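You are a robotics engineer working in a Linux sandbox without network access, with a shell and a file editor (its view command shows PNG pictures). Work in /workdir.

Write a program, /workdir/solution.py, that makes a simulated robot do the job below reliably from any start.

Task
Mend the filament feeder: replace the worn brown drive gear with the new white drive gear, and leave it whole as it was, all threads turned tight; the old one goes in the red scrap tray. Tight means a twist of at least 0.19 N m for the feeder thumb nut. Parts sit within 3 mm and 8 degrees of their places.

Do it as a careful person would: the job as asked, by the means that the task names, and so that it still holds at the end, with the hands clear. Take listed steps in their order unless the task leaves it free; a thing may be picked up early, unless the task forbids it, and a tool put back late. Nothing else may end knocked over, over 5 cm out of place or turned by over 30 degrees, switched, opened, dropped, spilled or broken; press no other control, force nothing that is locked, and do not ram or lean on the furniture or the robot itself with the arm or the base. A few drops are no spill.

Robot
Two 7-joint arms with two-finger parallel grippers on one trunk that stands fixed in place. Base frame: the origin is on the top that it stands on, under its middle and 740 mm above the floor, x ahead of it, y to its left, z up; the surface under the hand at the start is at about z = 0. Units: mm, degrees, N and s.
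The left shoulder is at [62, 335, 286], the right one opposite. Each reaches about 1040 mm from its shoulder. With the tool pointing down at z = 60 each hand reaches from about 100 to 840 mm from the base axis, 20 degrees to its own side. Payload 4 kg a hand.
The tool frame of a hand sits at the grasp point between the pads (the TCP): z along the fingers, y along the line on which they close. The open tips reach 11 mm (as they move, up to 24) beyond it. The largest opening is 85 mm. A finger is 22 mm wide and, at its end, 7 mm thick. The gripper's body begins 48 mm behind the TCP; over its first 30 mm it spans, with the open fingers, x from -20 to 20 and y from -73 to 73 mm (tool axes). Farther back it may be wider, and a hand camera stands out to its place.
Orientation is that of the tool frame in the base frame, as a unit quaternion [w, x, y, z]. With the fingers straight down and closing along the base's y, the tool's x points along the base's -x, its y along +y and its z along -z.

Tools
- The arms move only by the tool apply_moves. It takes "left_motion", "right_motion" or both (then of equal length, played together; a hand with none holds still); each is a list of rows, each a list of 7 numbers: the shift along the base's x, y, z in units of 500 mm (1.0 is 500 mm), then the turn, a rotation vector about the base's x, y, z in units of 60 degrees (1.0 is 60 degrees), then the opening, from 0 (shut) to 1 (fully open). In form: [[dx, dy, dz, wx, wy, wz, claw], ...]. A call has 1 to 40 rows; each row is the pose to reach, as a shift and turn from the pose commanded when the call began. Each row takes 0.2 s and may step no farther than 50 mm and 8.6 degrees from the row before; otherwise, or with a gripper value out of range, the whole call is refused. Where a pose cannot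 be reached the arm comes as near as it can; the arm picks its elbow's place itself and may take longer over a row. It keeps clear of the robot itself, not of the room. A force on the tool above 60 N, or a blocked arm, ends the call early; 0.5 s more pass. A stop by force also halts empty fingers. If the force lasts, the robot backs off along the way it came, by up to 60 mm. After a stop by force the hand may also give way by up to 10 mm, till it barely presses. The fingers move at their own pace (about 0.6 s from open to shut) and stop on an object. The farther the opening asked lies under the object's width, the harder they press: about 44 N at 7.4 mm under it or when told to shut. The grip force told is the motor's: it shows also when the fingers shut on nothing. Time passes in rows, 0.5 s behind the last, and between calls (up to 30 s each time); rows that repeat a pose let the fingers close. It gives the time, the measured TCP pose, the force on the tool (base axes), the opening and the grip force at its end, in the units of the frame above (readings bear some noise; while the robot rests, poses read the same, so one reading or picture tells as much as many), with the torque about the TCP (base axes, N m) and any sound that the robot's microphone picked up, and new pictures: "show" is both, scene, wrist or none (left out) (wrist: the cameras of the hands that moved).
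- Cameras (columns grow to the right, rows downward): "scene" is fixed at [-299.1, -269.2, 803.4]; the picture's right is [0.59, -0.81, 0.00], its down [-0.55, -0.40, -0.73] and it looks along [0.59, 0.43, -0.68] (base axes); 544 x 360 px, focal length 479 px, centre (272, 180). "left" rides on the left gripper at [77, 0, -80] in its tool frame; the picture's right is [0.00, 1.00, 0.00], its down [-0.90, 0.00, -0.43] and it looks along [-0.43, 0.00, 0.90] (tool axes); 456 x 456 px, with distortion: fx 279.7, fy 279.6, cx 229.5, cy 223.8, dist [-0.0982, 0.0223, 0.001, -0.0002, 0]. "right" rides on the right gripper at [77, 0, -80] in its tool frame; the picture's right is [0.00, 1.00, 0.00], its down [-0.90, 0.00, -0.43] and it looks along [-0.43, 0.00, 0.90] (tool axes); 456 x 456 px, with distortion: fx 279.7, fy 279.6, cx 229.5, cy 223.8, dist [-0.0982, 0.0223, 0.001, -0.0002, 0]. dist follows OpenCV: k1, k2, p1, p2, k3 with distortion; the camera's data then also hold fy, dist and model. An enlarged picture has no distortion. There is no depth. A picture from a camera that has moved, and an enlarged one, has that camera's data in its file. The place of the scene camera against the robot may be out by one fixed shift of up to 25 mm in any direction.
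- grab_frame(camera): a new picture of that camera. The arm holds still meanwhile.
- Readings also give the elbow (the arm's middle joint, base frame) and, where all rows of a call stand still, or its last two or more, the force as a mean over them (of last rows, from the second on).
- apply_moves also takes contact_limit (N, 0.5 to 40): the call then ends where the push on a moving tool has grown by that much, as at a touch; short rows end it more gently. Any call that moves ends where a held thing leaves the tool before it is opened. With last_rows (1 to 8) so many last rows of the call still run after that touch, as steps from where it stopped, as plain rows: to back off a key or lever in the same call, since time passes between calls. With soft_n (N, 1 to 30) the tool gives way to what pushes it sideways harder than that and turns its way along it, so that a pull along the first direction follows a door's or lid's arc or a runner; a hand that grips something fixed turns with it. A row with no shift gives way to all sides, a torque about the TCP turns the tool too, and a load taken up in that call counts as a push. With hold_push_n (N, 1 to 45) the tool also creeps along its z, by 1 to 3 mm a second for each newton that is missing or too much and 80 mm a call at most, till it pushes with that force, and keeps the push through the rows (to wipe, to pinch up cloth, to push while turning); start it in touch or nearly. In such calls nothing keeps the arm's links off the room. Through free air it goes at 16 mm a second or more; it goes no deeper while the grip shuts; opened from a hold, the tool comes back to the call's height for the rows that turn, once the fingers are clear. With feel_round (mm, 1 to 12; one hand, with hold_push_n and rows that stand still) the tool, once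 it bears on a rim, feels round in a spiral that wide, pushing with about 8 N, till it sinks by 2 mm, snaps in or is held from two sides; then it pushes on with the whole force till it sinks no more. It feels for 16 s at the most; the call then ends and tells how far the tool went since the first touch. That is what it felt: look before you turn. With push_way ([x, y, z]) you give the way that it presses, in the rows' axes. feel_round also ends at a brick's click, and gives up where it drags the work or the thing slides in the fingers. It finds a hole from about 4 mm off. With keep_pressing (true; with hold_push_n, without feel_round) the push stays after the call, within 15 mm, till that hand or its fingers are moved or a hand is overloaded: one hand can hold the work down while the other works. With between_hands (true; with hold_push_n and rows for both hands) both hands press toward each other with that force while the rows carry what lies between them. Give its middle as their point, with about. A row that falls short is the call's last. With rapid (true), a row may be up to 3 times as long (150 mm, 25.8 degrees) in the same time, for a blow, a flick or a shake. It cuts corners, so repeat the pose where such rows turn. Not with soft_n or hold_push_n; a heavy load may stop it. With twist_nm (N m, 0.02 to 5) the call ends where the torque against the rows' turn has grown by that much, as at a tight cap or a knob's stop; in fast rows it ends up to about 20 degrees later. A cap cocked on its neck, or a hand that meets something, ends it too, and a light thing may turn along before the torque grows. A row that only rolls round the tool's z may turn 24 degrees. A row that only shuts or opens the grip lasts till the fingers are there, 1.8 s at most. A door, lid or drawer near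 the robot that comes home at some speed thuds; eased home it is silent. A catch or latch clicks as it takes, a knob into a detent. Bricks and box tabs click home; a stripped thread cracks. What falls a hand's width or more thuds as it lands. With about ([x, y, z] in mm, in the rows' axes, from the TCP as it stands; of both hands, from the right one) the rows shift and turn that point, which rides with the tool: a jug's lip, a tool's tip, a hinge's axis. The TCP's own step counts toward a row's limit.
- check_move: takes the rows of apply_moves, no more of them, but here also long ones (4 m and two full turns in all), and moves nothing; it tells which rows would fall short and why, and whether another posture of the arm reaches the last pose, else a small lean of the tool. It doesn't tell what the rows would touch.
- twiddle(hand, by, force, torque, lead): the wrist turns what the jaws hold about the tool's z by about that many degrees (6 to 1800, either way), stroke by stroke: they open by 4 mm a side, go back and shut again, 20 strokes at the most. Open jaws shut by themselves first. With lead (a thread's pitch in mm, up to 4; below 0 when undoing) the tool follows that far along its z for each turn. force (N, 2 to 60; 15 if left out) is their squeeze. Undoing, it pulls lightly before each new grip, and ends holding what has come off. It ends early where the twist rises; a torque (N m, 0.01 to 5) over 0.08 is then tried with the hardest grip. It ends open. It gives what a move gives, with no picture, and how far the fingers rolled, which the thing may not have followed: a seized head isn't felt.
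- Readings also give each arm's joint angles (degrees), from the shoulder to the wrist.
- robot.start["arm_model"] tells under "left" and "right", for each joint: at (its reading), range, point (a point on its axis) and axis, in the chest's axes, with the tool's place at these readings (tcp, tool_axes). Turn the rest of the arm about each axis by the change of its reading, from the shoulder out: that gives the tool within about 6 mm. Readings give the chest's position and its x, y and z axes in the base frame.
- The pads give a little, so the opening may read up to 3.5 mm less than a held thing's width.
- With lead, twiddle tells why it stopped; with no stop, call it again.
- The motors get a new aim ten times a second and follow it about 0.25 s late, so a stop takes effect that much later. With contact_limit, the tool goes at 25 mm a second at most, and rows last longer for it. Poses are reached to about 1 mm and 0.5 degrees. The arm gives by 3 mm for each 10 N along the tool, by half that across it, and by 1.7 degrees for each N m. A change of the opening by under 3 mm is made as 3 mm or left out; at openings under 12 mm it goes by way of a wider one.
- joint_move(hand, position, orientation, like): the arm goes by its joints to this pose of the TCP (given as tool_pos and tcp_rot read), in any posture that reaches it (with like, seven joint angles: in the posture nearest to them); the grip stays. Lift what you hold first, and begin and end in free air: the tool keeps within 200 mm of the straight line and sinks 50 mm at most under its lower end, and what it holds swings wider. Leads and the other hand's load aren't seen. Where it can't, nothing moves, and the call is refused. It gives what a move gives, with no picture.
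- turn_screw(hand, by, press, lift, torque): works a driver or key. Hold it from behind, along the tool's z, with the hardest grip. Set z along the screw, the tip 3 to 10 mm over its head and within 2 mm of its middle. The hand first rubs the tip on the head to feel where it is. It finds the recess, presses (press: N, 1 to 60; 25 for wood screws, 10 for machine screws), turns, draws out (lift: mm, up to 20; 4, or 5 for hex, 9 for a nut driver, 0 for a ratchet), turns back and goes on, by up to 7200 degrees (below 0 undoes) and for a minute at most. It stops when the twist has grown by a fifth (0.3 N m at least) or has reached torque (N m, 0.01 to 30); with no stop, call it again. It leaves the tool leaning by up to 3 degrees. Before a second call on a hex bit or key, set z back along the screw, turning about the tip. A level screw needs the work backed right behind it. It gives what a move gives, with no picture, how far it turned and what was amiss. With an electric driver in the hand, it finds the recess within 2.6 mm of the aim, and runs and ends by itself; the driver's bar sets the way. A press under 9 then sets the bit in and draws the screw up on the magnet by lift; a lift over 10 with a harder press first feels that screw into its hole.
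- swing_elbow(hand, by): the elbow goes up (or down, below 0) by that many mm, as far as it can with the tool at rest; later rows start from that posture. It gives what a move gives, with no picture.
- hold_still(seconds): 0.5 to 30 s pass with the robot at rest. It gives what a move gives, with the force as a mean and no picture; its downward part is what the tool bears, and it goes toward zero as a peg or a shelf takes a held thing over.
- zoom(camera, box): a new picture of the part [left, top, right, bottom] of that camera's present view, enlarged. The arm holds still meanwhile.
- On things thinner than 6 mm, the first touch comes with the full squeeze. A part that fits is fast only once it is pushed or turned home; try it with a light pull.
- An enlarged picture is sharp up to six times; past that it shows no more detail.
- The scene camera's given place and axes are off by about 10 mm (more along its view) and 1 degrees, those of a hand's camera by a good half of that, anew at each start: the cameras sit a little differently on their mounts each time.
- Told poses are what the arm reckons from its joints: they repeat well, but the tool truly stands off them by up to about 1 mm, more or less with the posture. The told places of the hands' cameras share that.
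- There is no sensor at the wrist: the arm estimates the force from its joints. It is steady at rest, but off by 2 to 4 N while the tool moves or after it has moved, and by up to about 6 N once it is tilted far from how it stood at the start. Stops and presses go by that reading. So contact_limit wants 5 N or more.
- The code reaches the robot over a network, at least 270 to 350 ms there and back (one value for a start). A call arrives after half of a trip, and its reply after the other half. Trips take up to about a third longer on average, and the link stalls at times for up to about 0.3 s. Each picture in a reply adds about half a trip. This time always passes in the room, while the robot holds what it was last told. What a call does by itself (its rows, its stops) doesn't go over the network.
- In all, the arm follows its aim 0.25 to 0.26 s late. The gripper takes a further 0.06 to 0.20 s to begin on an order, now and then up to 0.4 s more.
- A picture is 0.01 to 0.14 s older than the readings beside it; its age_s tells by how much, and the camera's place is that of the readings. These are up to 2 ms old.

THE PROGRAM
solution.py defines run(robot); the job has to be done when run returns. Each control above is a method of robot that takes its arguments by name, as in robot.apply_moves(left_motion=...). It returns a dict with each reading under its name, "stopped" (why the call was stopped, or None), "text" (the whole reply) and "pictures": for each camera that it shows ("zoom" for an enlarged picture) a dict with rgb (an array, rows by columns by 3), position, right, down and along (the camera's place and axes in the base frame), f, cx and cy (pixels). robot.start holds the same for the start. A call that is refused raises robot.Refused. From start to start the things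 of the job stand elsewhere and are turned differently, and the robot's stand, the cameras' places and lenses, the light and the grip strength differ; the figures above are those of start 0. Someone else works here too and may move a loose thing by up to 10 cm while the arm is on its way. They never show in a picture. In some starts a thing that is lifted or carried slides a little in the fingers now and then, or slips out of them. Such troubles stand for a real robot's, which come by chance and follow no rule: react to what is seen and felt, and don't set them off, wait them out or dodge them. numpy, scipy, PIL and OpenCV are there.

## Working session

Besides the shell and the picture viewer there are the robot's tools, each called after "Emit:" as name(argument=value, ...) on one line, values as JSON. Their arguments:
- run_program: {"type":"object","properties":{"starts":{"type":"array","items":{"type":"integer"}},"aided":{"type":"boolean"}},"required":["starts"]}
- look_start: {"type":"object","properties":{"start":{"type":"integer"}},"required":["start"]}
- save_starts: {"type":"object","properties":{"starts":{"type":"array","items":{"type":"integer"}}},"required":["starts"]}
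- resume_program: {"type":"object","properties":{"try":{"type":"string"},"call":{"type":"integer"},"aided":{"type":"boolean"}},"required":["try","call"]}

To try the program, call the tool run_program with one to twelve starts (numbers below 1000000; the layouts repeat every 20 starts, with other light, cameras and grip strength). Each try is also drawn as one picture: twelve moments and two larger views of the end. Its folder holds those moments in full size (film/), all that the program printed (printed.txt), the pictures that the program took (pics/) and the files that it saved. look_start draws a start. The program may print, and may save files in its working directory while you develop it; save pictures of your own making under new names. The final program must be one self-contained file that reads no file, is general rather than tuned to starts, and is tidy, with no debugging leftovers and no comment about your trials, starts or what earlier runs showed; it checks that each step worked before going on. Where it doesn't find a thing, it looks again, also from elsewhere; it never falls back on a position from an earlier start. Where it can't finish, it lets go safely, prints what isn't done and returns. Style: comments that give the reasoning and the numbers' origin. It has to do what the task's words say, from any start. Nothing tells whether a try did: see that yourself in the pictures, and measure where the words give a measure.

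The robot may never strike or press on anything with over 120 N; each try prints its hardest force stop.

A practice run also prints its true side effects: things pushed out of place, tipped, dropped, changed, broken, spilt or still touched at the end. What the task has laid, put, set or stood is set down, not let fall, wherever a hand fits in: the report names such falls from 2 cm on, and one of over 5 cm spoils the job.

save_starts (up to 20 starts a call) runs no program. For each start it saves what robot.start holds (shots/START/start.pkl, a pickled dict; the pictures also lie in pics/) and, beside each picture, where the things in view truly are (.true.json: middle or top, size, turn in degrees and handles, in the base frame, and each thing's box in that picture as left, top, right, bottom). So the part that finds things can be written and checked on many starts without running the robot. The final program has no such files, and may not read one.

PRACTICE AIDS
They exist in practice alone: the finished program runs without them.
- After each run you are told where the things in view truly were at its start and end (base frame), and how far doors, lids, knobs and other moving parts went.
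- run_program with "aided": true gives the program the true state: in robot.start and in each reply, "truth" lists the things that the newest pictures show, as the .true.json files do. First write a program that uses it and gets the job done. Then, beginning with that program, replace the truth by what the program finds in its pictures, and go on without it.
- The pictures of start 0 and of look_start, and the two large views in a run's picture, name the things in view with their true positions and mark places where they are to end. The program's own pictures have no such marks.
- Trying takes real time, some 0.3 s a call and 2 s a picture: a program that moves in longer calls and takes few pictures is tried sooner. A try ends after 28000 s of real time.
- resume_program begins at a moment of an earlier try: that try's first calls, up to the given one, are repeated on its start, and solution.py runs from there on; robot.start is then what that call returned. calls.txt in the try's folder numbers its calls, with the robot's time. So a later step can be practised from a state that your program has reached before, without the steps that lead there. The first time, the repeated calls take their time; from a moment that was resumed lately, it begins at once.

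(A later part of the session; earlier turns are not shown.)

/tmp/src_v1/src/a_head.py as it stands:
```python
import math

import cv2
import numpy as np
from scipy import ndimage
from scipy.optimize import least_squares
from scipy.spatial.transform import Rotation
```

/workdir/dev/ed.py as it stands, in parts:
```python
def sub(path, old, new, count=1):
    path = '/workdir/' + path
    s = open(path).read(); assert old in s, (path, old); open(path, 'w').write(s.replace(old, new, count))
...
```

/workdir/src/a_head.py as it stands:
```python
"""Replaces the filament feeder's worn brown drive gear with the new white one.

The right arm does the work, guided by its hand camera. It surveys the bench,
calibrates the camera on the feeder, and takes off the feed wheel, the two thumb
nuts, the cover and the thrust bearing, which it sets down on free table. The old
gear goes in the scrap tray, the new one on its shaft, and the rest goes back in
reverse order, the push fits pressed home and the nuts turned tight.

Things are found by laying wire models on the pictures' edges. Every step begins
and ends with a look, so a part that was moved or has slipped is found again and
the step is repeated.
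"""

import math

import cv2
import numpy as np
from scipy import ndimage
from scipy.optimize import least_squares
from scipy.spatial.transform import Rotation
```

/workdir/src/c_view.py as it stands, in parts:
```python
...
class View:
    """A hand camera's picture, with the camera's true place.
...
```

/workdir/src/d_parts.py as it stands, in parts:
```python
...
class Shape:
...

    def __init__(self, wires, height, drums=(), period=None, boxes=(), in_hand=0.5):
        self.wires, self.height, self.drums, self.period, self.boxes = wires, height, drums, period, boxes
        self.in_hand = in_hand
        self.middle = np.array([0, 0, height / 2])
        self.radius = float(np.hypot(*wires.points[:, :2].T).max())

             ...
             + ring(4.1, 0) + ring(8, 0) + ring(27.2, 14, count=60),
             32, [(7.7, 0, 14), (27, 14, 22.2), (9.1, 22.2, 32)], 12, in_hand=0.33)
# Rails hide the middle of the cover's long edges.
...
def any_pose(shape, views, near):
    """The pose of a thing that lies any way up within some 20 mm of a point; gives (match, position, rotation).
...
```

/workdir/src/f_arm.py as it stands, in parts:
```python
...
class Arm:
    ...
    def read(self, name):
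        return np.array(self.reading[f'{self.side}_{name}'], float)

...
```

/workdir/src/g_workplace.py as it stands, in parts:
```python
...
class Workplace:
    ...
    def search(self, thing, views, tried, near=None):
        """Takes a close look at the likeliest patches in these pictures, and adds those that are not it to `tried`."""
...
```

```bash
cd /workdir/runs; python3 - <<'EOF'
import glob,re
for r in sorted(glob.glob('02[3568]_*')):
    L=open(r+'/log.txt').read().split('\n')
    for i,l in enumerate(L):
        if re.search(r'c\d+ +slide_on thrust',l):
            s=r[:3]+r[-3:]
            for m in L[i+1:i+60]:
                if 'measure_hold' in m: s+=' mid %s true %s'%(re.search(r'mid \[(.*?)\]',m).group(1),(re.search(r'TRUEHOLD \[(.*?)\]',m) or [0,''])[1])
                elif 'apply_moves' in m:
                    p=eval(re.search(r'\} (\[.*?\])',m).group(1)); k=re.search(r"': ([\d.]+)",m)
                    s+=' %s:%.1f'%(k.group(1) if k else '?',p[2])
                elif '= slide_on' in m: s+=' FOOT '+m.split(',')[-1][:-1]
                elif 'accept' in m: s+=' | m%s z%s T%s'%(re.search(r' m([\d.-]+)',m).group(1),re.search(r'mid \[.*, (.*?)\]',m).group(1),m.split('TRUE')[-1][-22:-2])
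                elif 'STEP' in m or 'TROUBLE' in m: break
            print(s.replace(', ',','))
EOF
```

```text
023102 mid 0.49,-0.01,22.86 true  6.5:103.1 14:101.4 FOOT  75.04 | m0.75 z79.34 T,79.34] R(h88.6 t0. 25:97.3 | m0.62 z69.75 T,69.75] R(h88.6 t0. | m0.62 z70.11 T,70.11] R(h88.6 t0.
023104 mid -0.51,-0.01,22.75 true -1.1,0.5,21.9 6.5:102.1 14:100.7 FOOT  74.46 | m0.74 z0) T.0,79.0],-104.0,0 6.5:106.6 25:103.4 | m0.74 z0) T.0,76.0],-104.0,0 45:97.2 | m0.65 z0) T.0,70.0],-104.0,0 | m0.63 z0) T.0,70.0],-104.0,0
023108 mid -0.65,0.01,22.85 true 0.4,0.5,22.7 6.5:103.3 14:103.1 FOOT  76.76 | m0.74 z2) T0.0,81.0],-90.0,2 25:97.2 | m0.63 z0) T0.0,69.0],-90.0,0 45:97.1 | m0.65 z0) T0.0,69.0],-90.0,0 45:97.0 | m0.65 z0) T9.0,69.0],-90.0,0
023110 mid -0.69,0.0,23.09 true -0.1,-0.0,23.2 6.5:104.0 14:103.7 6.5:104.4 14:104.2 6.5:104.2 14:103.8 6.5:104.3 14:103.0 FOOT  76.41 | m0.63 z12) T.0,80.0],-90.0,12 6.5:109.5 25:108.8 | m0.66 z9) T0.0,80.0],-90.0,9 6.5:108.9 45:96.9 | m0.66 z0) T0.0,69.0],-90.0,0 | m0.62 z0) T0.0,69.0],-90.0,0
023111 mid 0.66,0.0,22.13 true -0.4,-0.2,21.6 6.5:101.7 14:100.6 FOOT  74.97 | m0.69 z0) T0.0,79.0],-89.0,0 6.5:106.8 25:101.9 | m0.76 z0) T0.0,74.0],-89.0,0 45:97.4 | m0.62 z0) T0.0,69.0],-89.0,0 | m0.62 z0) T0.0,69.0],-89.0,0
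023112 mid -0.1,0.0,22.72 true -0.0,-0.1,22.5 6.5:101.2 14:100.4 FOOT  74.18 | m0.77 z0) T0.0,78.0],-90.0,0 6.5:106.9 25:98.0 | m0.63 z0) T0.0,69.0],-90.0,0 | m0.63 z0) T0.0,69.0],-90.0,0
023113 mid -0.11,0.01,22.63 true -0.3,0.7,22.3 6.5:103.0 14:103.0 FOOT  76.87 | m0.70 z1) T0.0,81.0],-89.0,1 25:103.6 | m0.71 z0) T0.0,75.0],-89.0,0 45:97.5 | m0.63 z0) T0.0,69.0],-89.0,0 | m0.63 z0) T0.0,69.0],-89.0,0
023115 mid -0.17,0.0,22.19 true -0.6,0.0,22.2 6.5:102.2 14:102.1 FOOT  76.42 | m0.63 z1) T.0,80.0],-109.0,1 25:104.4 | m0.65 z0) T.0,77.0],-108.0,0 45:97.2 | m0.61 z0) T.0,69.0],-107.0,0 | m0.61 z0) T.0,69.0],-107.0,0
023116 mid -0.47,0.01,22.13 true 0.7,-0.1,22.1 6.5:102.5 14:100.8 FOOT  75.17 | m0.71 z0) T0.0,79.0],-90.0,0 25:102.7 | m0.73 z0) T0.0,75.0],-90.0,0 6.5:102.7 45:97.0 | m0.61 z0) T0.0,70.0],-90.0,0 | m0.62 z0) T0.0,70.0],-90.0,0
023118 mid 0.25,0.0,21.6 true 0.7,-0.6,22.1 6.5:101.2 FOOT  72.3 | m0.78 z0) T0.0,76.0],-90.0,0 6.5:103.2 25:97.4 | m0.65 z0) T0.0,70.0],-90.0,0 | m0.64 z0) T0.0,70.0],-90.0,0
023119 mid -0.34,-0.01,22.06 true 0.1,-0.3,22.2 6.5:101.6 14:100.6 FOOT  75.04 | m0.75 z0) T0.0,79.0],-91.0,0 6.5:106.4 25:97.1 | m0.66 z0) T0.0,70.0],-91.0,0 | m0.65 z0) T0.0,70.0],-91.0,0
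025140 mid -0.2,-0.0,22.5 true 0.0,-0.3,21.6 6.5:102.8 14:102.8 FOOT  76.8 | m0.67 z0) T0.0,81.0],-91.0,0 6.5:108.1 30:98.6 6.5:98.5 45:96.9 | m0.60 z0) T0.0,69.0],-91.0,0
025142 mid -1.05,-0.0,22.24 true 0.5,-0.1,21.4 6.5:102.3 14:102.3 FOOT  76.56 | m0.72 z1) T0.0,81.0],-78.0,1 6.5:107.4 30:96.3 | m0.61 z0) T0.0,70.0],-78.0,0
025143 mid 0.39,-0.0,22.5 true 0.9,-0.3,23.2 6.5:103.4 14:101.6 FOOT  75.61 | m0.69 z0) T0.0,79.0],-91.0,0 6.5:106.5 30:96.9 | m0.61 z0) T0.0,70.0],-91.0,0
025145 mid -0.77,-0.0,22.18 true 0.7,-0.4,21.7 6.5:102.7 14:102.7 6.5:102.6 14:102.6 FOOT  76.93 | m0.70 z2) T0.0,81.0],-90.0,2 6.5:108.9 30:97.8 6.5:97.9 45:97.7 ?:97.8
025146 mid -0.55,-0.0,22.25 true 0.1,-0.5,21.7 6.5:100.7 14:98.5 FOOT  72.76 | m0.77 z1) T0.0,76.0],-90.0,1 6.5:104.2 30:96.9 | m0.65 z0) T0.0,69.0],-90.0,0
025147 mid -0.25,0.0,22.36 true 0.2,0.4,21.8 6.5:102.0 14:100.8 FOOT  74.94 | m0.77 z0) T0.0,79.0],-90.0,0 6.5:106.4 30:97.1 | m0.66 z0) T0.0,70.0],-90.0,0
025149 mid 0.01,0.0,21.9 true 0.6,-0.3,22.1 6.5:103.2 14:100.8 FOOT  75.4 | m0.73 z0) T0.0,79.0],-91.0,0 6.5:106.5 30:97.2 | m0.64 z0) T0.0,70.0],-91.0,0
025154 mid -0.16,-0.0,22.24 true 1.6,0.5,22.4 6.5:102.4 14:100.9 FOOT  75.16 | m0.79 z0) T0.0,79.0],-89.0,0 6.5:106.3 30:97.8 6.5:97.8 45:96.9 | m0.67 z0) T0.0,69.0],-89.0,0
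025157 mid -0.04,-0.0,22.85 true 0.5,-0.1,22.4 6.5:101.3 14:101.3 FOOT  74.96 | m0.66 z1) T0.0,79.0],-89.0,1 6.5:106.4 30:97.0 | m0.60 z0) T0.0,69.0],-89.0,0
025165 mid -0.75,0.0,22.85 true -0.0,0.2,22.5 6.5:103.2 14:101.2 FOOT  74.85 | m0.73 z0) T0.0,79.0],-81.0,0 6.5:106.9 30:105.0 6.5:105.0 45:97.5 | m0.65 z0) T0.0,69.0],-82.0,0
028168 mid -0.5,-0.0,22.45 true -1.5,0.3,22.6 6.5:103.0 14:101.7 FOOT  75.75 | m0.75 z0) T0.0,79.0],-90.0,0 6.5:106.1 30:103.9 ?:103.9
028170 mid -0.12,-0.0,22.56 true -0.8,1.0,23.1 6.5:103.0 14:102.8 FOOT  76.74 | m0.76 z1) T0.0,81.0],-91.0,1 6.5:107.9 30:103.6 6.5:103.5 45:96.8 ?:108.5
028171 mid -0.06,-0.0,21.93 true -0.1,0.5,21.8 6.5:102.6 14:100.7 FOOT  75.27 | m0.69 z0) T0.0,79.0],-90.0,0 6.5:106.2 30:101.9 6.5:101.4 45:96.7 | m0.61 z0) T0.0,70.0],-90.0,0
028172 mid -0.5,-0.0,22.02 true 0.7,0.4,21.9 6.5:100.9 14:100.9 FOOT  75.39 | m0.79 z1) T0.0,79.0],-90.0,1 6.5:106.2 30:96.9 | m0.69 z0) T0.0,69.0],-90.0,0
028175 mid -0.01,-0.0,21.71 true -1.1,-0.4,21.9 6.5:102.3 14:102.3 6.5:101.4 14:100.6 FOOT  75.39 | m0.71 z1) T0.0,79.0],-90.0,1 6.5:106.6 30:97.3 | m0.62 z0) T0.0,69.0],-90.0,0
028178 mid -0.23,-0.0,22.13 true 0.9,0.6,21.9 6.5:101.9 14:100.9 FOOT  75.27 | m0.76 z1) T0.0,79.0],-90.0,1 6.5:106.8 30:97.4 | m0.66 z0) T0.0,69.0],-90.0,0
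028179 mid 0.24,-0.0,21.66 true 0.6,0.3,21.6 6.5:102.3 14:100.3 FOOT  75.15 | m0.75 z0) T0.0,79.0],-89.0,0 6.5:106.2 30:104.5 6.5:104.9 45:96.7 | m0.63 z0) T0.0,69.0],-89.0,0
028181 mid 0.06,-0.0,22.0 true 0.4,-0.3,22.9 6.5:103.3 14:103.3 6.5:105.0 14:103.0
028181 mid 0.32,-0.0,21.67 true 0.8,-0.3,21.8 6.5:102.3 14:100.4 FOOT  75.23 | m0.75 z0) T0.0,79.0],-91.0,0 6.5:107.5 30:105.7 6.5:105.6 45:98.0 | m0.64 z0) T0.0,70.0],-91.0,0
028184 mid -0.9,-0.0,21.81 true -0.1,0.7,21.1 6.5:102.4 14:102.4 6.5:103.9 14:103.7 6.5:103.8 14:101.3 FOOT  76.0 | m0.52 z44) T.0,79.0],-94.0,44 6.5:109.2 30:107.0 ?:104.2
```

```bash
cd /workdir/runs; f(){ cat $1/log.txt | awk -v a=$2 -v b=$3 '{n=substr($2,2)+0} n>=a && n<=b' | cut -c1-${4:-210}; }; f 028_start173 580 606 200; f 028_start173 628 637 200;  f 028_start173 694 716 200; f 028_start173 2030 2042 200;  f 028_start173 2071 2076 200; grep -c check 028_start173/log.txt;  f 028_start173 708 2030 300 | grep -o "row [0-9]*: [^;]*" | sed 's/row [0-9]*://' | sort | uniq -c
```

```text
 1210.5 c580         any_pose 1.7s near [448.0, 174.0, 16.0]
 1210.5 c580         = accept True white drive gear m0.58 mid [461.54, 175.82, 16.0] R(h-10.1 t180.0) TRUE [([463.0, 178.0, 16.0], -142.0, 180)]
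 1217.5 c583   = travel ([453.0, 175.81, 27.56] 180.04 32) J [68.0, 52.0, 4.0, 83.0, 43.0, 40.0, 82.0]
 1224.0 c587   = measure_hold True white drive gear [0.33] mid [-4.67, -0.0, 16.6] lean -148.1 w 63.2 F 47 m0 -2.09 TRUEHOLD [-2.3, 1.4, 15.1] tilt 179
 1224.0 c587   = grip post [234.87, 128.7, 0.0]
 1224.0 c587   lift
 1227.4 c590     = measure_hold True white drive gear [0.33, 0.33] mid [-4.88, -0.0, 16.27] lean -145.9 w 63.2 F 46 m0 -3.09 TRUEHOLD [-3.2, 0.9, 15.2] tilt 179
 1227.4 c590   set_down .
 1234.4 c593     check: right hand would fall short: row 4, 5, 6, 7 (row 4: joint 4 at its end (1 is at the shoulder); short by 11.0 mm and 3.0 degrees; no clear posture reaches the la
 1234.4 c594     check: right hand would fall short: row 4, 5, 6, 7 (row 4: joint 4 at its end (1 is at the shoulder); short by 22.0 mm and 6.0 degrees; no clear posture reaches the la
 1234.4 c595     check: right hand would fall short: row 4, 5, 6, 7 (row 4: joint 4 at its end (1 is at the shoulder); short by 31.0 mm and 8.0 degrees; no clear posture reaches the la
 1234.4 c596     check: right hand would fall short: row 4, 5, 6, 7 (row 4: joint 4 at its end (1 is at the shoulder); short by 36.0 mm and 10.0 degrees; no clear posture reaches the l
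 1234.4 c597     check: right hand would fall short: row 5, 6, 7 (row 5: joint 4 at its end (1 is at the shoulder); short by 37.0 mm and 0.0 degrees; another posture of the arm reaches
 1234.4 c598     check: right hand would fall short: row 5, 6 (row 5: joint 4 at its end (1 is at the shoulder); short by 49.0 mm and 0.0 degrees; another posture of the arm reaches th
 1251.8 c601     = travel ([139.99, -26.74, 43.25] 90.04 0.00) J [70.0, 28.0, -6.0, 130.0, 8.0, 23.0, 7.0]
 1253.2 c603     = measure_hold True white drive gear [0.32, 0.32] mid [-4.88, -0.04, 16.06] lean -145.7 w 63.2 F 47 m0 -2.64 TRUEHOLD [-2.1, -0.4, 14.6] tilt 147
 1259.9 c606     apply_moves {'contact_limit': 6.5} [139.6, -24.8, 33.3] w 63.2 F [-0.4, -0.4, 2.1] T [0.04, 0.03, 0.21] touch
 1295.1 c628         any_pose 1.7s near [148.0, -12.0, 16.0]
 1295.1 c628         = accept True white drive gear m0.51 mid [138.66, -21.97, 16.0] R(h7.6 t180.0) TRUE [([139.0, -20.0, 16.0], 127.0, 180)]
 1295.1 c629   check: right hand would fall short: row 3, 4, 5 (row 3: joint 4 at its end (1 is at the shoulder); short by 51.0 mm and 13.0 degrees; no clear posture reaches the last
 1295.1 c630   check: right hand would fall short: row 3, 4, 5 (row 3: joint 4 at its end (1 is at the shoulder); short by 43.0 mm and 11.0 degrees; no clear posture reaches the last
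 1295.1 c631   check: right hand would fall short: row 3, 4, 5 (row 3: joint 4 at its end (1 is at the shoulder); short by 27.0 mm and 6.0 degrees; no clear posture reaches the last 
 1295.1 c632   check: right hand would fall short: row 3, 4, 5 (row 3: joint 4 at its end (1 is at the shoulder); short by 18.0 mm and 4.0 degrees; no clear posture reaches the last 
 1301.5 c634   = travel ([136.29, -26.09, 30.48] 240.04 16) J [97.0, 24.0, 20.0, 145.0, 48.0, -3.0, 112.0]
 1308.1 c636   TROUBLE the fingers did not get the white drive gear
 1308.1 c636 free_hand
 1404.4 c694         any_pose 1.7s near [152.0, -14.0, 16.0]
 1404.4 c694         = accept True white drive gear m0.47 mid [142.22, -23.5, 16.08] R(h175.3 t179.5) TRUE [([143.0, -22.0, 16.0], 126.0, 180)]
 1404.4 c695   check: right hand would fall short: row 3, 4, 5 (row 3: joint 4 at its end (1 is at the shoulder); short by 54.0 mm and 14.0 degrees; no clear posture reaches the last
 1404.4 c696   check: right hand would fall short: row 3, 4, 5 (row 3: joint 4 at its end (1 is at the shoulder); short by 45.0 mm and 11.0 degrees; no clear posture reaches the last
 1404.4 c697   check: right hand would fall short: row 3, 4, 5 (row 3: joint 4 at its end (1 is at the shoulder); short by 33.0 mm and 7.0 degrees; no clear posture reaches the last 
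 1404.4 c698   check: right hand would fall short: row 3, 4, 5 (row 3: joint 4 at its end (1 is at the shoulder); short by 18.0 mm and 4.0 degrees; no clear posture reaches the last 
 1410.3 c700   = travel ([139.86, -27.63, 30.55] 240.04 16) J [93.0, 23.0, 16.0, 145.0, 12.0, -2.0, 149.0]
 1417.2 c704   = measure_hold True white drive gear [0.32, 0.32] mid [-1.5, 0.0, 16.05] lean -166.0 w 63.2 F 47 m0 -2.68 TRUEHOLD [-1.5, 0.8, 16.2] tilt 179
 1417.2 c704   = grip post [234.87, 128.7, 0.0]
 1417.2 c704   lift
 1422.9 c708     = measure_hold True white drive gear [0.3, 0.3] mid [-1.45, 0.0, 16.22] lean -163.2 w 63.2 F 46 m0 -2.99 TRUEHOLD [-1.5, 0.8, 15.7] tilt 178
 1422.9 c708   set_down .
 1422.9 c709     check: right hand would fall short: row 1 (row 1: joint 4, 7 at its end (1 is at the shoulder); short by 30.0 mm and 2.0 degrees; another posture of the arm reaches th
 1422.9 c710     check: right hand would fall short: row 1 (row 1: joint 4, 7 at its end (1 is at the shoulder); short by 30.0 mm and 2.0 degrees; another posture of the arm reaches th
 1422.9 c711     check: right hand would fall short: row 1 (row 1: joint 4, 7 at its end (1 is at the shoulder); short by 30.0 mm and 2.0 degrees; another posture of the arm reaches th
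 1422.9 c712     check: right hand would fall short: row 1 (row 1: joint 4, 7 at its end (1 is at the shoulder); short by 30.0 mm and 2.0 degrees; another posture of the arm reaches th
 1422.9 c713     check: right hand would fall short: row 1 (row 1: joint 4, 7 at its end (1 is at the shoulder); short by 30.0 mm and 2.0 degrees; another posture of the arm reaches th
 1422.9 c714     check: right hand would fall short: row 1 (row 1: joint 4, 7 at its end (1 is at the shoulder); short by 30.0 mm and 2.0 degrees; another posture of the arm reaches th
 1422.9 c715     check: right hand would fall short: row 1 (row 1: joint 4, 7 at its end (1 is at the shoulder); short by 30.0 mm and 2.0 degrees; another posture of the arm reaches th
 1422.9 c716     check: right hand would fall short: row 1 (row 1: joint 4, 7 at its end (1 is at the shoulder); short by 30.0 mm and 2.0 degrees; another posture of the arm reaches th
 1422.9 c2030     check: right hand would fall short: row 1 (row 1: joint 4, 7 at its end (1 is at the shoulder); short by 103.0 mm and 2.0 degrees; another posture of the arm reaches t
 1422.9 c2030     TROUBLE the hand has no room there or does not reach
 1422.9 c2030 free_hand
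 1880.7 c2032   set_down .
 1889.5 c2036     = travel ([320.0, -78.27, 44.22] 90.04 -64.00) J [-50.0, 91.0, -62.0, 138.0, -58.0, -9.0, 169.0]
 1890.8 c2038     = measure_hold True white drive gear [0.19, 0.23] mid [-4.53, -0.1, 17.73] lean -134.5 w 62.8 F 45 m0 -1.99 TRUEHOLD [-0.5, 1.0, 16.4] tilt 96
 1898.4 c2041     apply_moves {'contact_limit': 6.5} [319.8, -70.2, 42.7] w 62.8 F [0.4, -0.6, 0.3] T [0.05, 0.0, 0.34] touch
 1930.0 c2071         check: right hand would fall short: row 5, 6, 7, 8 (row 5: joint 6, 7 at its end (1 is at the shoulder); short by 23.0 mm and 24.0 degrees; another posture of the arm 
 1930.0 c2071         TROUBLE the hand has no room there or does not reach
 1930.0 c2071         any_pose 1.2s near [318.0, -44.0, 16.0]
 1930.0 c2071         = accept True white drive gear m0.55 mid [323.76, -47.72, 16.13] R(h-176.2 t179.2) TRUE [([325.0, -48.0, 16.0], -20.0, 180)]
 1939.2 c2073   = travel ([323.73, -39.19, 27.68] 90.04 32) J [31.0, 64.0, -56.0, 88.0, -128.0, -92.0, 169.0]
 1944.7 c2075   TROUBLE the fingers did not get the white drive gear
 1944.7 c2075 free_hand
1396
   1322  joint 4, 7 at its end (1 is at the shoulder)
```

```bash
cd /workdir; cat dev/e9.py | head -60; ls runs/00[89]* runs/01[01]* | head -30; for r in runs/009* runs/010*; do head -c 2500 $r/printed.txt; done; python3 - <<'EOF'
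import pickle
s=pickle.load(open('/workdir/shots/0/start.pkl','rb'))
m=s['arm_model']['right']; print({k:m[k] for k in m})
EOF
```

```text
def run(robot):
    R = Arm(robot, 'right'); R.g = 0.5
    R.go([185, 272, 150], Y(-170)); R.sync()
    R.go([185, 272, 106.5], Y(-170), step=15)
    def step(a, tag):
        R.go(R=Y(a), hold=2); l = R.last
        print(tag, a, '%.1f' % yawof(R.rot()), l['right_wrist_torque'][2], l['right_gripper_width'], [x for x in l['text'].split('\n') if 'heard' in x])
    for a in (-169, -167, -165, -167, -170): step(a, 'free')
    R.go(g=0, hold=1); R.say('grip')
    for a in list(range(-169, -160, 1)) + list(range(-160, -120, 6)): step(a, 'undo')
    tr(robot.grab_frame(camera='right'), 'nut')
    for a in range(-128, -220, -4):
        step(a, 'do')
        if a % 16 == 0: print('    ', [t['yaw'] for t in robot.grab_frame(camera='right')['truth'] if 'nut' in t['name'] and t['centre'][2] > 50])
    for a in range(-212, -170, 4): step(a, 'undo')
    tr(robot.grab_frame(camera='right'), 'nut')
runs/008_start0:
calls.txt
film
film.png
pics
printed.txt
solution.py

runs/009_start0:
calls.txt
film
film.png
pics
printed.txt
solution.py

runs/010_start0:
calls.txt
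film
film.png
pics
printed.txt
solution.py

runs/011_start11:
calls.txt
film
film.png
pics
printed.txt
tw t=775.6 [185.2, 272.3, 110.4] [-0.003, -0.642, 0.767, 0.006] F [-0.8, -2.2, -1.4] T [0.13, -0.03, 0.08] w 37.2 0.1 [87.7, 52.1, 22.0, 63.8, -19.4, 67.4, -166.2]
   | fingers rolled: 910.0 / strokes: 6
  yaw 79.85934984857676
   T feeder thumb nut [185.0, 272.0, 89.0] [25.0, 25.0, 14.0] -176.0 0 [82.0, 96.0]
   T feeder thumb nut [218.0, -80.0, 7.0] [25.0, 25.0, 14.0] -93.0 0 [0.0, 14.0]
tw t=847.4 [185.1, 272.2, 109.1] [0.003, -0.637, 0.771, 0.002] F [1.2, -1.4, -0.2] T [-0.02, 0.17, 0.19] w 37.2 0.1 [89.8, 52.4, 25.5, 64.4, -21.6, 67.2, -165.7]
   | fingers rolled: 900.0 / strokes: 6
  yaw 79.12716897903587
   T feeder thumb nut [185.0, 272.0, 87.0] [25.0, 25.0, 14.0] 3.0 0 [80.0, 94.0]
   T feeder thumb nut [218.0, -80.0, 7.0] [25.0, 25.0, 14.0] -93.0 0 [0.0, 14.0]
tw t=887.2 [185.0, 271.7, 107.9] [-0.007, 0.962, -0.272, -0.002] F [0.4, -2.4, -0.8] T [0.27, 0.05, 0.09] w 36.7 0.0 [82.6, 50.8, 9.6, 64.7, -8.5, 64.3, -104.4]
   | fingers rolled: 322.0 / strokes: 4 / stopped: the twist at the wrist rose to the torque asked for
  yaw 148.42682421963468
   T feeder thumb nut [185.0, 272.0, 86.0] [25.0, 25.0, 14.0] 14.0 0 [79.0, 93.0]
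   T feeder thumb nut [218.0, -80.0, 7.0] [25.0, 25.0, 14.0] -93.0 0 [0.0, 14.0]
   T orange gear cover [185.0, 199.0, 80.0] [168.0, 40.0, 12.0] -90.0 0 [74.0, 86.0]
   T feeder thumb nut [185.0, 272.0, 86.0] [25.0, 25.0, 14.0] 14.0 0 [79.0, 93.0]
   T feeder thumb nut [218.0, -80.0, 7.0] [25.0, 25.0, 14.0] -93.0 0 [0.0, 14.0]
wheel t=898.0 [299.3, -80.0, 30.4] [0.0, 0.708, 0.706, -0.001] F [1.7, -1.4, 1.7] T [0.05, 0.27, 0.08] w 32.0 43.6 [11.3, 47.0, -50.9, 124.0, 61.3, 40.3, -16.0]
   T yellow feed wheel [185.0, 220.0, 114.0] [32.0, 32.0, 19.0] -90.0 0 [104.0, 124.0]
STOP stopped in row 9 (right hand): the force on the tool changed by as much as was asked; the commanded pose now lies on the row's line, as far along as the tool got
wheel down t=906.7 [184.5, 220.1, 115.4] [0.0, 0.708, 0.706, -0.001] F [1.2, -1.7, 1.5] T [0.25, 0.15, -0.01] w 32.0 43.8 [52.1, 55.9, -53.3, 75.1, 44.7, 70.5, -17.5]
   T yellow feed wheel [185.0, 220.0, 95.0] [32.0, 32.0, 19.0] -90.0 0 [85.0, 104.0]
push 8 t=909.7 [184.6, 220.6, 115.3] [-0.001, 0.709, 0.705, -0.001] F [1.0, -5.0, 9.4] T [0.23, 0.18, -0.01] w 32.0 43.5 [52.1, 55.9, -53.2, 75.1, 44.7, 70.4, -17.6]
   | right joints allow a turn about the tool's z of: [210.0, -200.0]
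   T yellow feed wheel [185.0, 221.0, 95.0] [32.0, 32.0, 19.0] -90.0 0 [85.0, 104.0]
push 12 t=912.8 [185.0, 220.6, free -169 -168.7 0.18 42.3 []
free -167 -167.0 0.16 42.3 []
free -165 -164.9 0.12 42.3 []
free -167 -167.0 0.05 42.3 []
free -170 -169.9 -0.04 42.3 []
grip t=949.5 [185.5, 272.1, 106.6] [0.0, 0.996, 0.088, 0.002] F [0.0, -1.1, 0.0] T [0.43, 0.14, -0.01] w 24.8 43.9 [58.6, 60.5, -49.2, 62.1, 43.3, 74.2, -92.5]
undo -169 -169.2 -0.22 24.8 []
undo -168 -168.3 -0.19 24.8 []
undo -167 -167.3 -0.14 24.8 []
undo -166 -166.3 -0.2 24.8 []
undo -165 -165.3 -0.19 24.8 []
undo -164 -164.3 -0.14 24.8 []
undo -163 -163.4 -0.05 24.8 []
undo -162 -162.1 -0.19 24.8 []
undo -161 -161.1 0.01 24.8 []
undo -160 -160.2 -0.03 24.8 []
undo -154 -153.9 0.09 24.8 []
undo -148 -147.7 0.1 24.8 []
undo -142 -141.9 0.01 24.8 []
undo -136 -136.0 -0.02 24.8 []
undo -130 -130.1 0.03 24.8 []
undo -124 -124.2 0.03 24.8 []
   T feeder thumb nut [185.0, 272.0, 86.0] [25.0, 25.0, 14.0] 58.0 0 [79.0, 93.0]
   T feeder thumb nut [218.0, -80.0, 7.0] [25.0, 25.0, 14.0] -93.0 0 [0.0, 14.0]
do -128 -127.7 0.01 24.8 []
     [54.0]
do -132 -131.7 0.03 24.8 []
do -136 -135.7 0.05 24.8 []
do -140 -139.9 0.08 24.8 []
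do -144 -144.0 0.12 24.8 []
     [38.0]
do -148 -147.8 0.07 24.8 []
do -152 -151.9 0.17 24.8 []
do -156 -155.9 0.1 24.8 []
do -160 -159.8 0.12 24.8 []
     [23.0]
do -164 -163.6 0.3 24.8 []
do -168 -167.7 0.43 24.8 []
do -172 -171.5 0.28 24.8 []
do -176 -175.5 0.45 24.5 []
     [16.0]
do -180 -179.7 0.28 24.5 []
do -184 176.6 0.39 24.8 []
do -188 172.5 0.5 24.8 []
do -192 168.7 0.55 24.8 []
     [5.0]
do -196 164.7 0.25 24.8 []
do -200 160.3 0.32 24.8 []
do -204 156.6 0.31 24.8 []
do -208 152.5 0.44 24.5 []
     [4.0]
do -212 148.4 0.62 24.5 []
do -216 144.8 0.56 24.8 []
undo -212 147.5 -0.01 24.5 []
undo -208 151.6 0.08 24.5 []
undo -204 155.4 0.04 24.8 []
undo -200 159.7 0.17 24.8 []
undo -196 163.7 -0.06 24.8 []
undo -192 167.8 -0.03 24.8 []
undo -188 171.9 0.08 24.8 []
undo -184 175.9 0.22 24.8 []
undo -180 -179.8 0.02 24.8 []
undo -176 -176.0 0.08 24.8 []
undo -172 -171.9 0.16 24.8 []
   T feeder thumb nut [185.0, 272.0, 86.0] [25.0, 25.0, 14.0] 37.0 0 [79.0, 93.0]
   T feeder thumb nut [218.0, -80.0, 7.0] [25.0, 25.0, 14.0] -93.0 0 [0.0, 14.0]
{'at': [46.79, 20.73, 0.78, 79.37, -0.35, 79.76, 133.92], 'range': [[-175.0, 175.0], [-126.0, 126.0], [-175.0, 175.0], [2.0, 145.0], [-175.0, 175.0], [-117.0, 117.0], [-175.0, 175.0]], 'point': [[60.0, -330.0, -128.3], [63.9, -333.7, 0.0], [119.6, -283.8, 196.8], [166.0, -225.1, 393.5], [303.9, -73.0, 356.9], [376.2, 2.1, 338.4], [376.2, 2.7, 170.9]], 'axis': [[0.0, 0.0, 1.0], [-0.7288, 0.6847, 0.0], [-0.2424, -0.258, -0.9352], [-0.72, 0.6939, -0.0048], [-0.6838, -0.7083, 0.1753], [-0.7193, 0.6947, 0.0013], [-0.0008, -0.0026, 1.0]], 'slides': [False, False, False, False, False, False, False], 'tcp': [376.3, 3.1, 28.9], 'tool_axes': [[-1.0, 0.0014, -0.0008], [0.0014, 1.0, 0.0026], [0.0008, 0.0026, -1.0]]}
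```

```bash
cd /workdir/runs; for r in 028_start172 028_start178 028_start179 028_start168; do echo == $r; awk '/STEP 10/{p=1} p' $r/log.txt | grep -E "twiddle|accept True thumb|BREAK|STEP" | sed -E "s/.*twiddle.*'by': ([-0-9]+).*'torque': ([0-9.]+)\}.*rolled: ([0-9.]+)'(.{0,12}).*/tw \1 \2 \3 \4/; s/.*accept True thumb nut by the (.*) m0.* TRUE (.*)/\1 \2/; s/.*(BREAKAWAY).*/\1/; s/\[[0-9.]+, //g" | tr '\n' ';' | cut -c1-1900; echo; done; sed -n '/^def _sweep/,/^Job.steps/p' 028_start172/solution.py | head -5; tail -c 1500 010_start0/printed.txt | head -5; cat 011_start11/printed.txt | head -c 600
```

```text
== 028_start172
  925.1 c371 STEP 10;gear [(141.0, 7.0], -92.0, 0), (0.0, 7.0], 90.0, 0)];tw 900 0.3 900.0 ];gear [(141.0, 7.0], -92.0, 0), (78.0, 89.0], -89.0, 0)];tw 900 0.3 900.0 ];gear [(141.0, 7.0], -92.0, 0), (78.0, 87.0], 91.0, 0)];tw 900 0.3 352.0 , 'stopped: ;gear [(141.0, 7.0], -92.0, 0), (78.0, 86.0], 87.0, 0)];tw 90 0.45 17.0 , 'stopped: ;gear [(141.0, 7.0], -92.0, 0), (78.0, 86.0], 82.0, 0)];gear [(141.0, 7.0], -92.0, 0), (78.0, 86.0], 82.0, 0)]; 1169.8 c418 STEP 11;wheel [(141.0, 7.0], -92.0, 0), (78.0, 86.0], 82.0, 0)];tw 900 0.3 900.0 ];wheel [(222.0, 89.0], 86.0, 0), (78.0, 86.0], 82.0, 0)];tw 900 0.3 900.0 ];wheel [(222.0, 87.0], -97.0, 0), (78.0, 86.0], 82.0, 0)];tw 900 0.3 332.0 , 'stopped: ;wheel [(222.0, 86.0], -104.0, 0), (78.0, 86.0], 82.0, 0)];tw 90 0.45 17.0 , 'stopped: ;wheel [(222.0, 86.0], -115.0, 0), (78.0, 86.0], 82.0, 0)];wheel [(222.0, 86.0], -115.0, 0), (78.0, 86.0], 82.0, 0)]; 1416.9 c469 STEP 12; 1469.2 c508 STEP 13; 1480.2 c516 STEP 14;BREAKAWAY;wheel [(222.0, 86.0], -113.0, 0), (78.0, 86.0], 82.0, 0)]; 1540.7 c552 STEP 15;BREAKAWAY;gear [(222.0, 86.0], -113.0, 0), (78.0, 86.0], 88.0, 0)];

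== 028_start178
  871.6 c364 STEP 10;gear [(170.0, 7.0], 87.0, 0), (-9.0, 7.0], 88.0, 0)];tw 900 0.3 900.0 ];gear [(170.0, 7.0], 87.0, 0), (-22.0, 89.0], -93.0, 0)];tw 900 0.3 770.0 ];gear [(170.0, 7.0], 87.0, 0), (-22.0, 87.0], -144.0, 0)];tw 900 0.3 476.0 , 'stopped: ;gear [(170.0, 7.0], 87.0, 0), (-22.0, 86.0], 87.0, 0)];tw 90 0.45 1.0 , 'stopped: ;gear [(170.0, 7.0], 87.0, 0), (-22.0, 86.0], 80.0, 0)];gear [(170.0, 7.0], 87.0, 0), (-22.0, 86.0], 80.0, 0)]; 1117.2 c414 STEP 11;wheel [(170.0, 7.0], 87.0, 0), (-22.0, 86.0], 80.0, 0)];tw 900 0.3 900.0 ];wheel [(122.0, 89.0], -92.0, 0), (-22.0, 86.0], 80.0, 0)];tw 900 0.3 750.0 ];wheel [(122.0, 87.0], -122.0, 0), (-22.0, 86.0], 80.0, 0)];tw 900 0.3 501.0 , 'stopped: ;wheel [(122.0, 86.0], 58.0, 0), (-22.0, 86.0], 80.0, 0)];tw 90 0.45 1.0 , 'stopped: ;wheel [(122.0, 86.0], 49.0, 0), (-22.0, 86.0], 80.0, 0)];wheel [(122.0, 86.0], 49.0, 0), (-22.0, 86.0], 80.0, 0)]; 1366.8 c466 STEP 12; 1426.5 c512 STEP 13; 1436.3 c520 STEP 14;BREAKAWAY;wheel [(122.0, 86.0], 49.0, 0), (-22.0, 86.0], 80.0, 0)]; 1497.9 c556 STEP 15;BREAKAWAY;gear [(122.0, 86.0], 50.0, 0), (-22.0, 86.0], 86.0, 0)];

== 028_start179
  876.6 c378 STEP 10;gear [(270.0, 7.0], 90.0, 0), (2.0, 7.0], 77.0, 0)];tw 900 0.3 900.0 ];gear [(270.0, 7.0], 90.0, 0), (78.0, 89.0], -103.0, 0)];tw 900 0.3 900.0 ];gear [(270.0, 7.0], 90.0, 0), (78.0, 87.0], 77.0, 0)];tw 900 0.3 352.0 , 'stopped: ;gear [(270.0, 7.0], 90.0, 0), (78.0, 86.0], 76.0, 0)];tw 90 0.45 19.0 , 'stopped: ;gear [(270.0, 7.0], 90.0, 0), (78.0, 86.0], 68.0, 0)];gear [(270.0, 7.0], 90.0, 0), (78.0, 86.0], 68.0, 0)]; 1129.1 c427 STEP 11;wheel [(270.0, 7.0], 90.0, 0), (78.0, 86.0], 68.0, 0)];tw 900 0.3 900.0 ];wheel [(222.0, 89.0], -91.0, 0), (78.0, 86.0], 68.0, 0)];tw 900 0.3 900.0 ];wheel [(222.0, 87.0], 89.0,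 0), (78.0, 86.0], 68.0, 0)];tw 900 0.3 332.0 , 'stopped: ;wheel [(222.0, 86.0], 80.0, 0), (78.0, 86.0], 68.0, 0)];tw 90 0.45 16.0 , 'stopped: ;wheel [(222.0, 86.0], 68.0, 0), (78.0, 86.0], 68.0, 0)];wheel [(222.0, 86.0], 68.0, 0), (78.0, 86.0], 68.0, 0)]; 1372.3 c477 STEP 12; 1429.9 c522 STEP 13; 1438.9 c530 STEP 14;BREAKAWAY;wheel [(222.0, 86.0], 70.0, 0), (78.0, 86.0], 68.0, 0)]; 1498.2 c566 STEP 15;BREAKAWAY;gear [(222.0, 86.0], 70.0, 0), (78.0, 86.0], 73.0, 0)];

== 028_start168
  926.1 c407 STEP 10;gear [(260.0, 7.0], -93.0, 0), (-50.0, 7.0], 80.0, 0)];tw 900 0.3 900.0 ];gear [(260.0, 7.0], -93.0, 0), (28.0, 89.0], -101.0, 0)];tw 900 0.3 770.0 ];gear [(260.0, 7.0], -93.0, 0), (28.0, 87.0], -152.0, 0)];tw 900 0.3 476.0 , 'stopped: ;gear [(260.0, 7.0], -93.0, 0), (28.0, 86.0], 78.0, 0)];tw 90 0.45 90.0 ];gear [(260.0, 7.0], -93.0, 0), (28.0, 86.0], 68.0, 0)];tw 900 0.3 22.0 , 'stopped: ;gear [(260.0, 7.0], -93.0, 0), (28.0, 86.0], 68.0, 0)];tw 90 0.45 90.0 ];gear [(260.0, 7.0], -93.0, 0), (28.0, 86.0], 67.0, 0)];gear [(260.0, 7.0], -93.0, 0), (28.0, 86.0], 67.0, 0)]; 1212.0 c466 STEP 11;wheel [(260.0, 7.0], -93.0, 0), (28.0, 86.0], 67.0, 0)];tw 900 0.3 900.0 ];wheel [(172.0, 89.0], 85.0, 0), (28.0, 86.0], 67.0, 0)];tw 900 0.3 750.0 ];wheel [(172.0, 87.0], 53.0, 0), (28.0, 86.0], 67.0, 0)];tw 900 0.3 502.0 , 'stopped: ;wheel [(172.0, 86.0], -112.0, 0), (28.0, 86.0], 67.0, 0)];tw 90 0.45 17.0 , 'stopped: ;wheel [(172.0, 86.0], -115.0, 0), (28.0, 86.0], 67.0, 0)];wheel [(172.0, 86.0], -115.0, 0), (28.0, 86.0], 67.0, 0)]; 1460.3 c519 STEP 12; 1519.5 c564 STEP 13; 1530.0 c572 STEP 14;BREAKAWAY;wheel [(172.0, 86.0], -113.0, 0), (28.0, 86.0], 67.0, 0)]; 1588.9 c608 STEP 15;BREAKAWAY;gear [(172.0, 86.0], -113.0, 0), (28.0, 86.0], 70.0, 0)];

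def _sweep(arm):
    out = []
    for k in range(14):
        arm.play([[0, 0, 0, 0, 0, 0.4 / 60, arm.opening / WIDEST]] * 4)
        out.append(float(arm.read('wrist_torque')[2]))
o -148 -147.7 0.1 24.8 []
undo -142 -141.9 0.01 24.8 []
undo -136 -136.0 -0.02 24.8 []
undo -130 -130.1 0.03 24.8 []
undo -124 -124.2 0.03 24.8 []
 t=2.9 [329.3, 559.9, 400.3] [0.001, 0.0, 1.0, 0.001] F [0.4, -0.2, -2.0] T [0.01, 0.14, 0.01] w 85.1 0.0 [18.5, 8.6, 70.5, 85.3, -8.1, 91.6, -128.4]
 t=7.3 [330.5, -198.8, 200.2] [0.0, 0.0, 1.0, 0.0] F [1.2, -0.9, 0.0] T [0.2, 0.05, 0.21] w 42.4 0.0 [26.3, 7.2, 0.8, 120.8, -0.1, 52.1, 154.5]
 t=11.2 [330.8, -199.0, 199.5] [0.0, 0.707, 0.708, -0.002] F [-1.0, -1.1, -1.1] T [0.22, -0.14, 0.09] w 42.4 0.1 [32.9, 7.3, 8.0, 120.9, -1.0, 52.1, 65.8]
 t=13.7 [329.4, -199.8, 200.7] [0.0, 0.707, 0.708, -0.002] F [-0.5, -0.4, -2.0] T [0.09, 0.02, 0.01] w 17.3 0.2 [32.9, 7.0, 8.0, 121.0, -1.0, 52.2, 65.
```

```bash
cd /workdir; cat dev/anyset.py dev/anyeval.py; nproc; ls -la runs/02[78]*/any.pkl | awk '{print $5}' | tr '\n' ' '
```

```text
import pickle, glob, numpy as np, sys
KEY={'GEAR':'drive gear','WHEEL':'wheel','NUT':'nut','BEARING':'bearing','COVER':'cover','TRAY':'tray'}
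pos,neg=[],[]
for f in sorted(glob.glob('/workdir/runs/*/any.pkl')):
    run=f.split('/')[-2]
    A=pickle.load(open(f,'rb'))
    if not A: continue
    P=pickle.load(open(f.replace('any','pics'),'rb'))
    seen=[]
    for n,shape,views,near,truth in A:
        T=[t for m,p,tr in P if n-14<=m<=n and tr for t in tr if KEY[shape] in t['name'] and 'centre' in t]
        T=[t for t in T if np.linalg.norm(np.array(t['centre'])-near)<45]
        key=(shape,*np.round(near/10), T[-1]['tilt'] if T else None)
        if key in seen: continue
        seen.append(key)
        (pos if T else neg).append((run,n,shape,views,near,T[-1] if T else None))
pickle.dump((pos,neg),open('/tmp/anyset.pkl','wb'))
for i,c in enumerate(pos): print(i,c[0],c[1],c[2],len(c[3]),np.round(c[4]),c[5]['centre'],c[5]['tilt'])
print(len(neg),[(c[0][-3:],c[1],c[2][0],np.round(c[4]).astype(int).tolist()) for c in neg][:60])
import pickle, sys, time, cv2, numpy as np
exec(''.join(open('/workdir/src/'+f).read() for f in ('a_head.py','b_geometry.py','c_view.py','d_parts.py','e_bench.py')))
pos,neg=pickle.load(open('/tmp/anyset.pkl','rb'))
cases={**{str(i):c for i,c in enumerate(pos)},**{'n%d'%i:c for i,c in enumerate(neg)}}
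tiles=[]
for k in (sys.argv[1:] or cases):
    run,n,shape,views,near,t=cases[k]; shape=globals()[shape]
    views=[View(p,m) for p,m in views]; t0=time.time()
    m,p,R=any_pose(shape,views,near)
    print(k,run[-3:],n,cases[k][2],'m%.2f'%m,np.round(p+R@shape.middle,1),'t%.0f'%tilt(R),'| true',t and (t['centre'],t['tilt']),'%.1fs'%(time.time()-t0))
    row=[]
    for v in views[-2:]:
        im=cv2.resize((255*(v.rgb/255.)**0.7).astype('uint8'),(300,300))
        for q in v.project(shape.seen_from(v,p,R).placed(p,R).points)*300/v.rgb.shape[0]: cv2.circle(im,tuple(int(x) for x in q),0,(0,255,0),-1)
        row.append(im)
    cv2.putText(row[0],k,(4,16),0,0.6,(255,0,0),2); tiles.append(np.hstack(row))
while len(tiles)%2: tiles.append(0*tiles[0])
cv2.imwrite('/workdir/pics/a.png',np.vstack([np.hstack(tiles[i:i+2]) for i in range(0,min(len(tiles),8),2)])[...,::-1])
2
74970044 23109955 48726426 41236336 52469750 19367396 61852562 30610665 50601529 5 5 10623314 5 23741421 5 5 5 5 5 13119734 
```

```bash
cd /workdir; sed -i 's/^for i,c in enumerate(pos): print.*$//; s/^print(len(neg).*/print(len(pos),len(neg))/' dev/anyset.py; python3 dev/anyset.py
cat > /tmp/e.py <<'EOF'
exec(open('/workdir/dev/ed.py').read())
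sub('src/d_parts.py', '''boxes=(), in_hand=0.5):''', '''boxes=(), in_hand=0.5, radius=None):''')
sub('src/d_parts.py', "self.radius = float(np.hypot(*wires.points[:, :2].T).max())", "self.radius = radius or float(np.hypot(*wires.points[:, :2].T).max())")
sub('src/d_parts.py', "12, in_hand=0.33)", "12, in_hand=0.33, radius=31.5)")
EOF
python3 /tmp/e.py
cat > dev/anyfit.py <<'EOF'
import pickle, sys, numpy as np, multiprocessing as mp
exec(''.join(open('/workdir/src/'+f).read() for f in ('a_head.py','b_geometry.py','c_view.py','d_parts.py','e_bench.py')))
pos,neg=pickle.load(open('/tmp/anyset.pkl','rb'))
def one(c):
    run,n,shape,views,near,t=c
    return any_pose(globals()[shape],[View(p,m) for p,m in views],near)
cv2.setNumThreads(1)
with mp.Pool(2) as P: pickle.dump(P.map(one,pos+neg),open('/tmp/anyfit.pkl','wb'))
EOF
time OMP_NUM_THREADS=1 python3 dev/anyfit.py
```

```text
56 166
real	8m47.916s
user	15m11.363s
sys	2m10.383s
```

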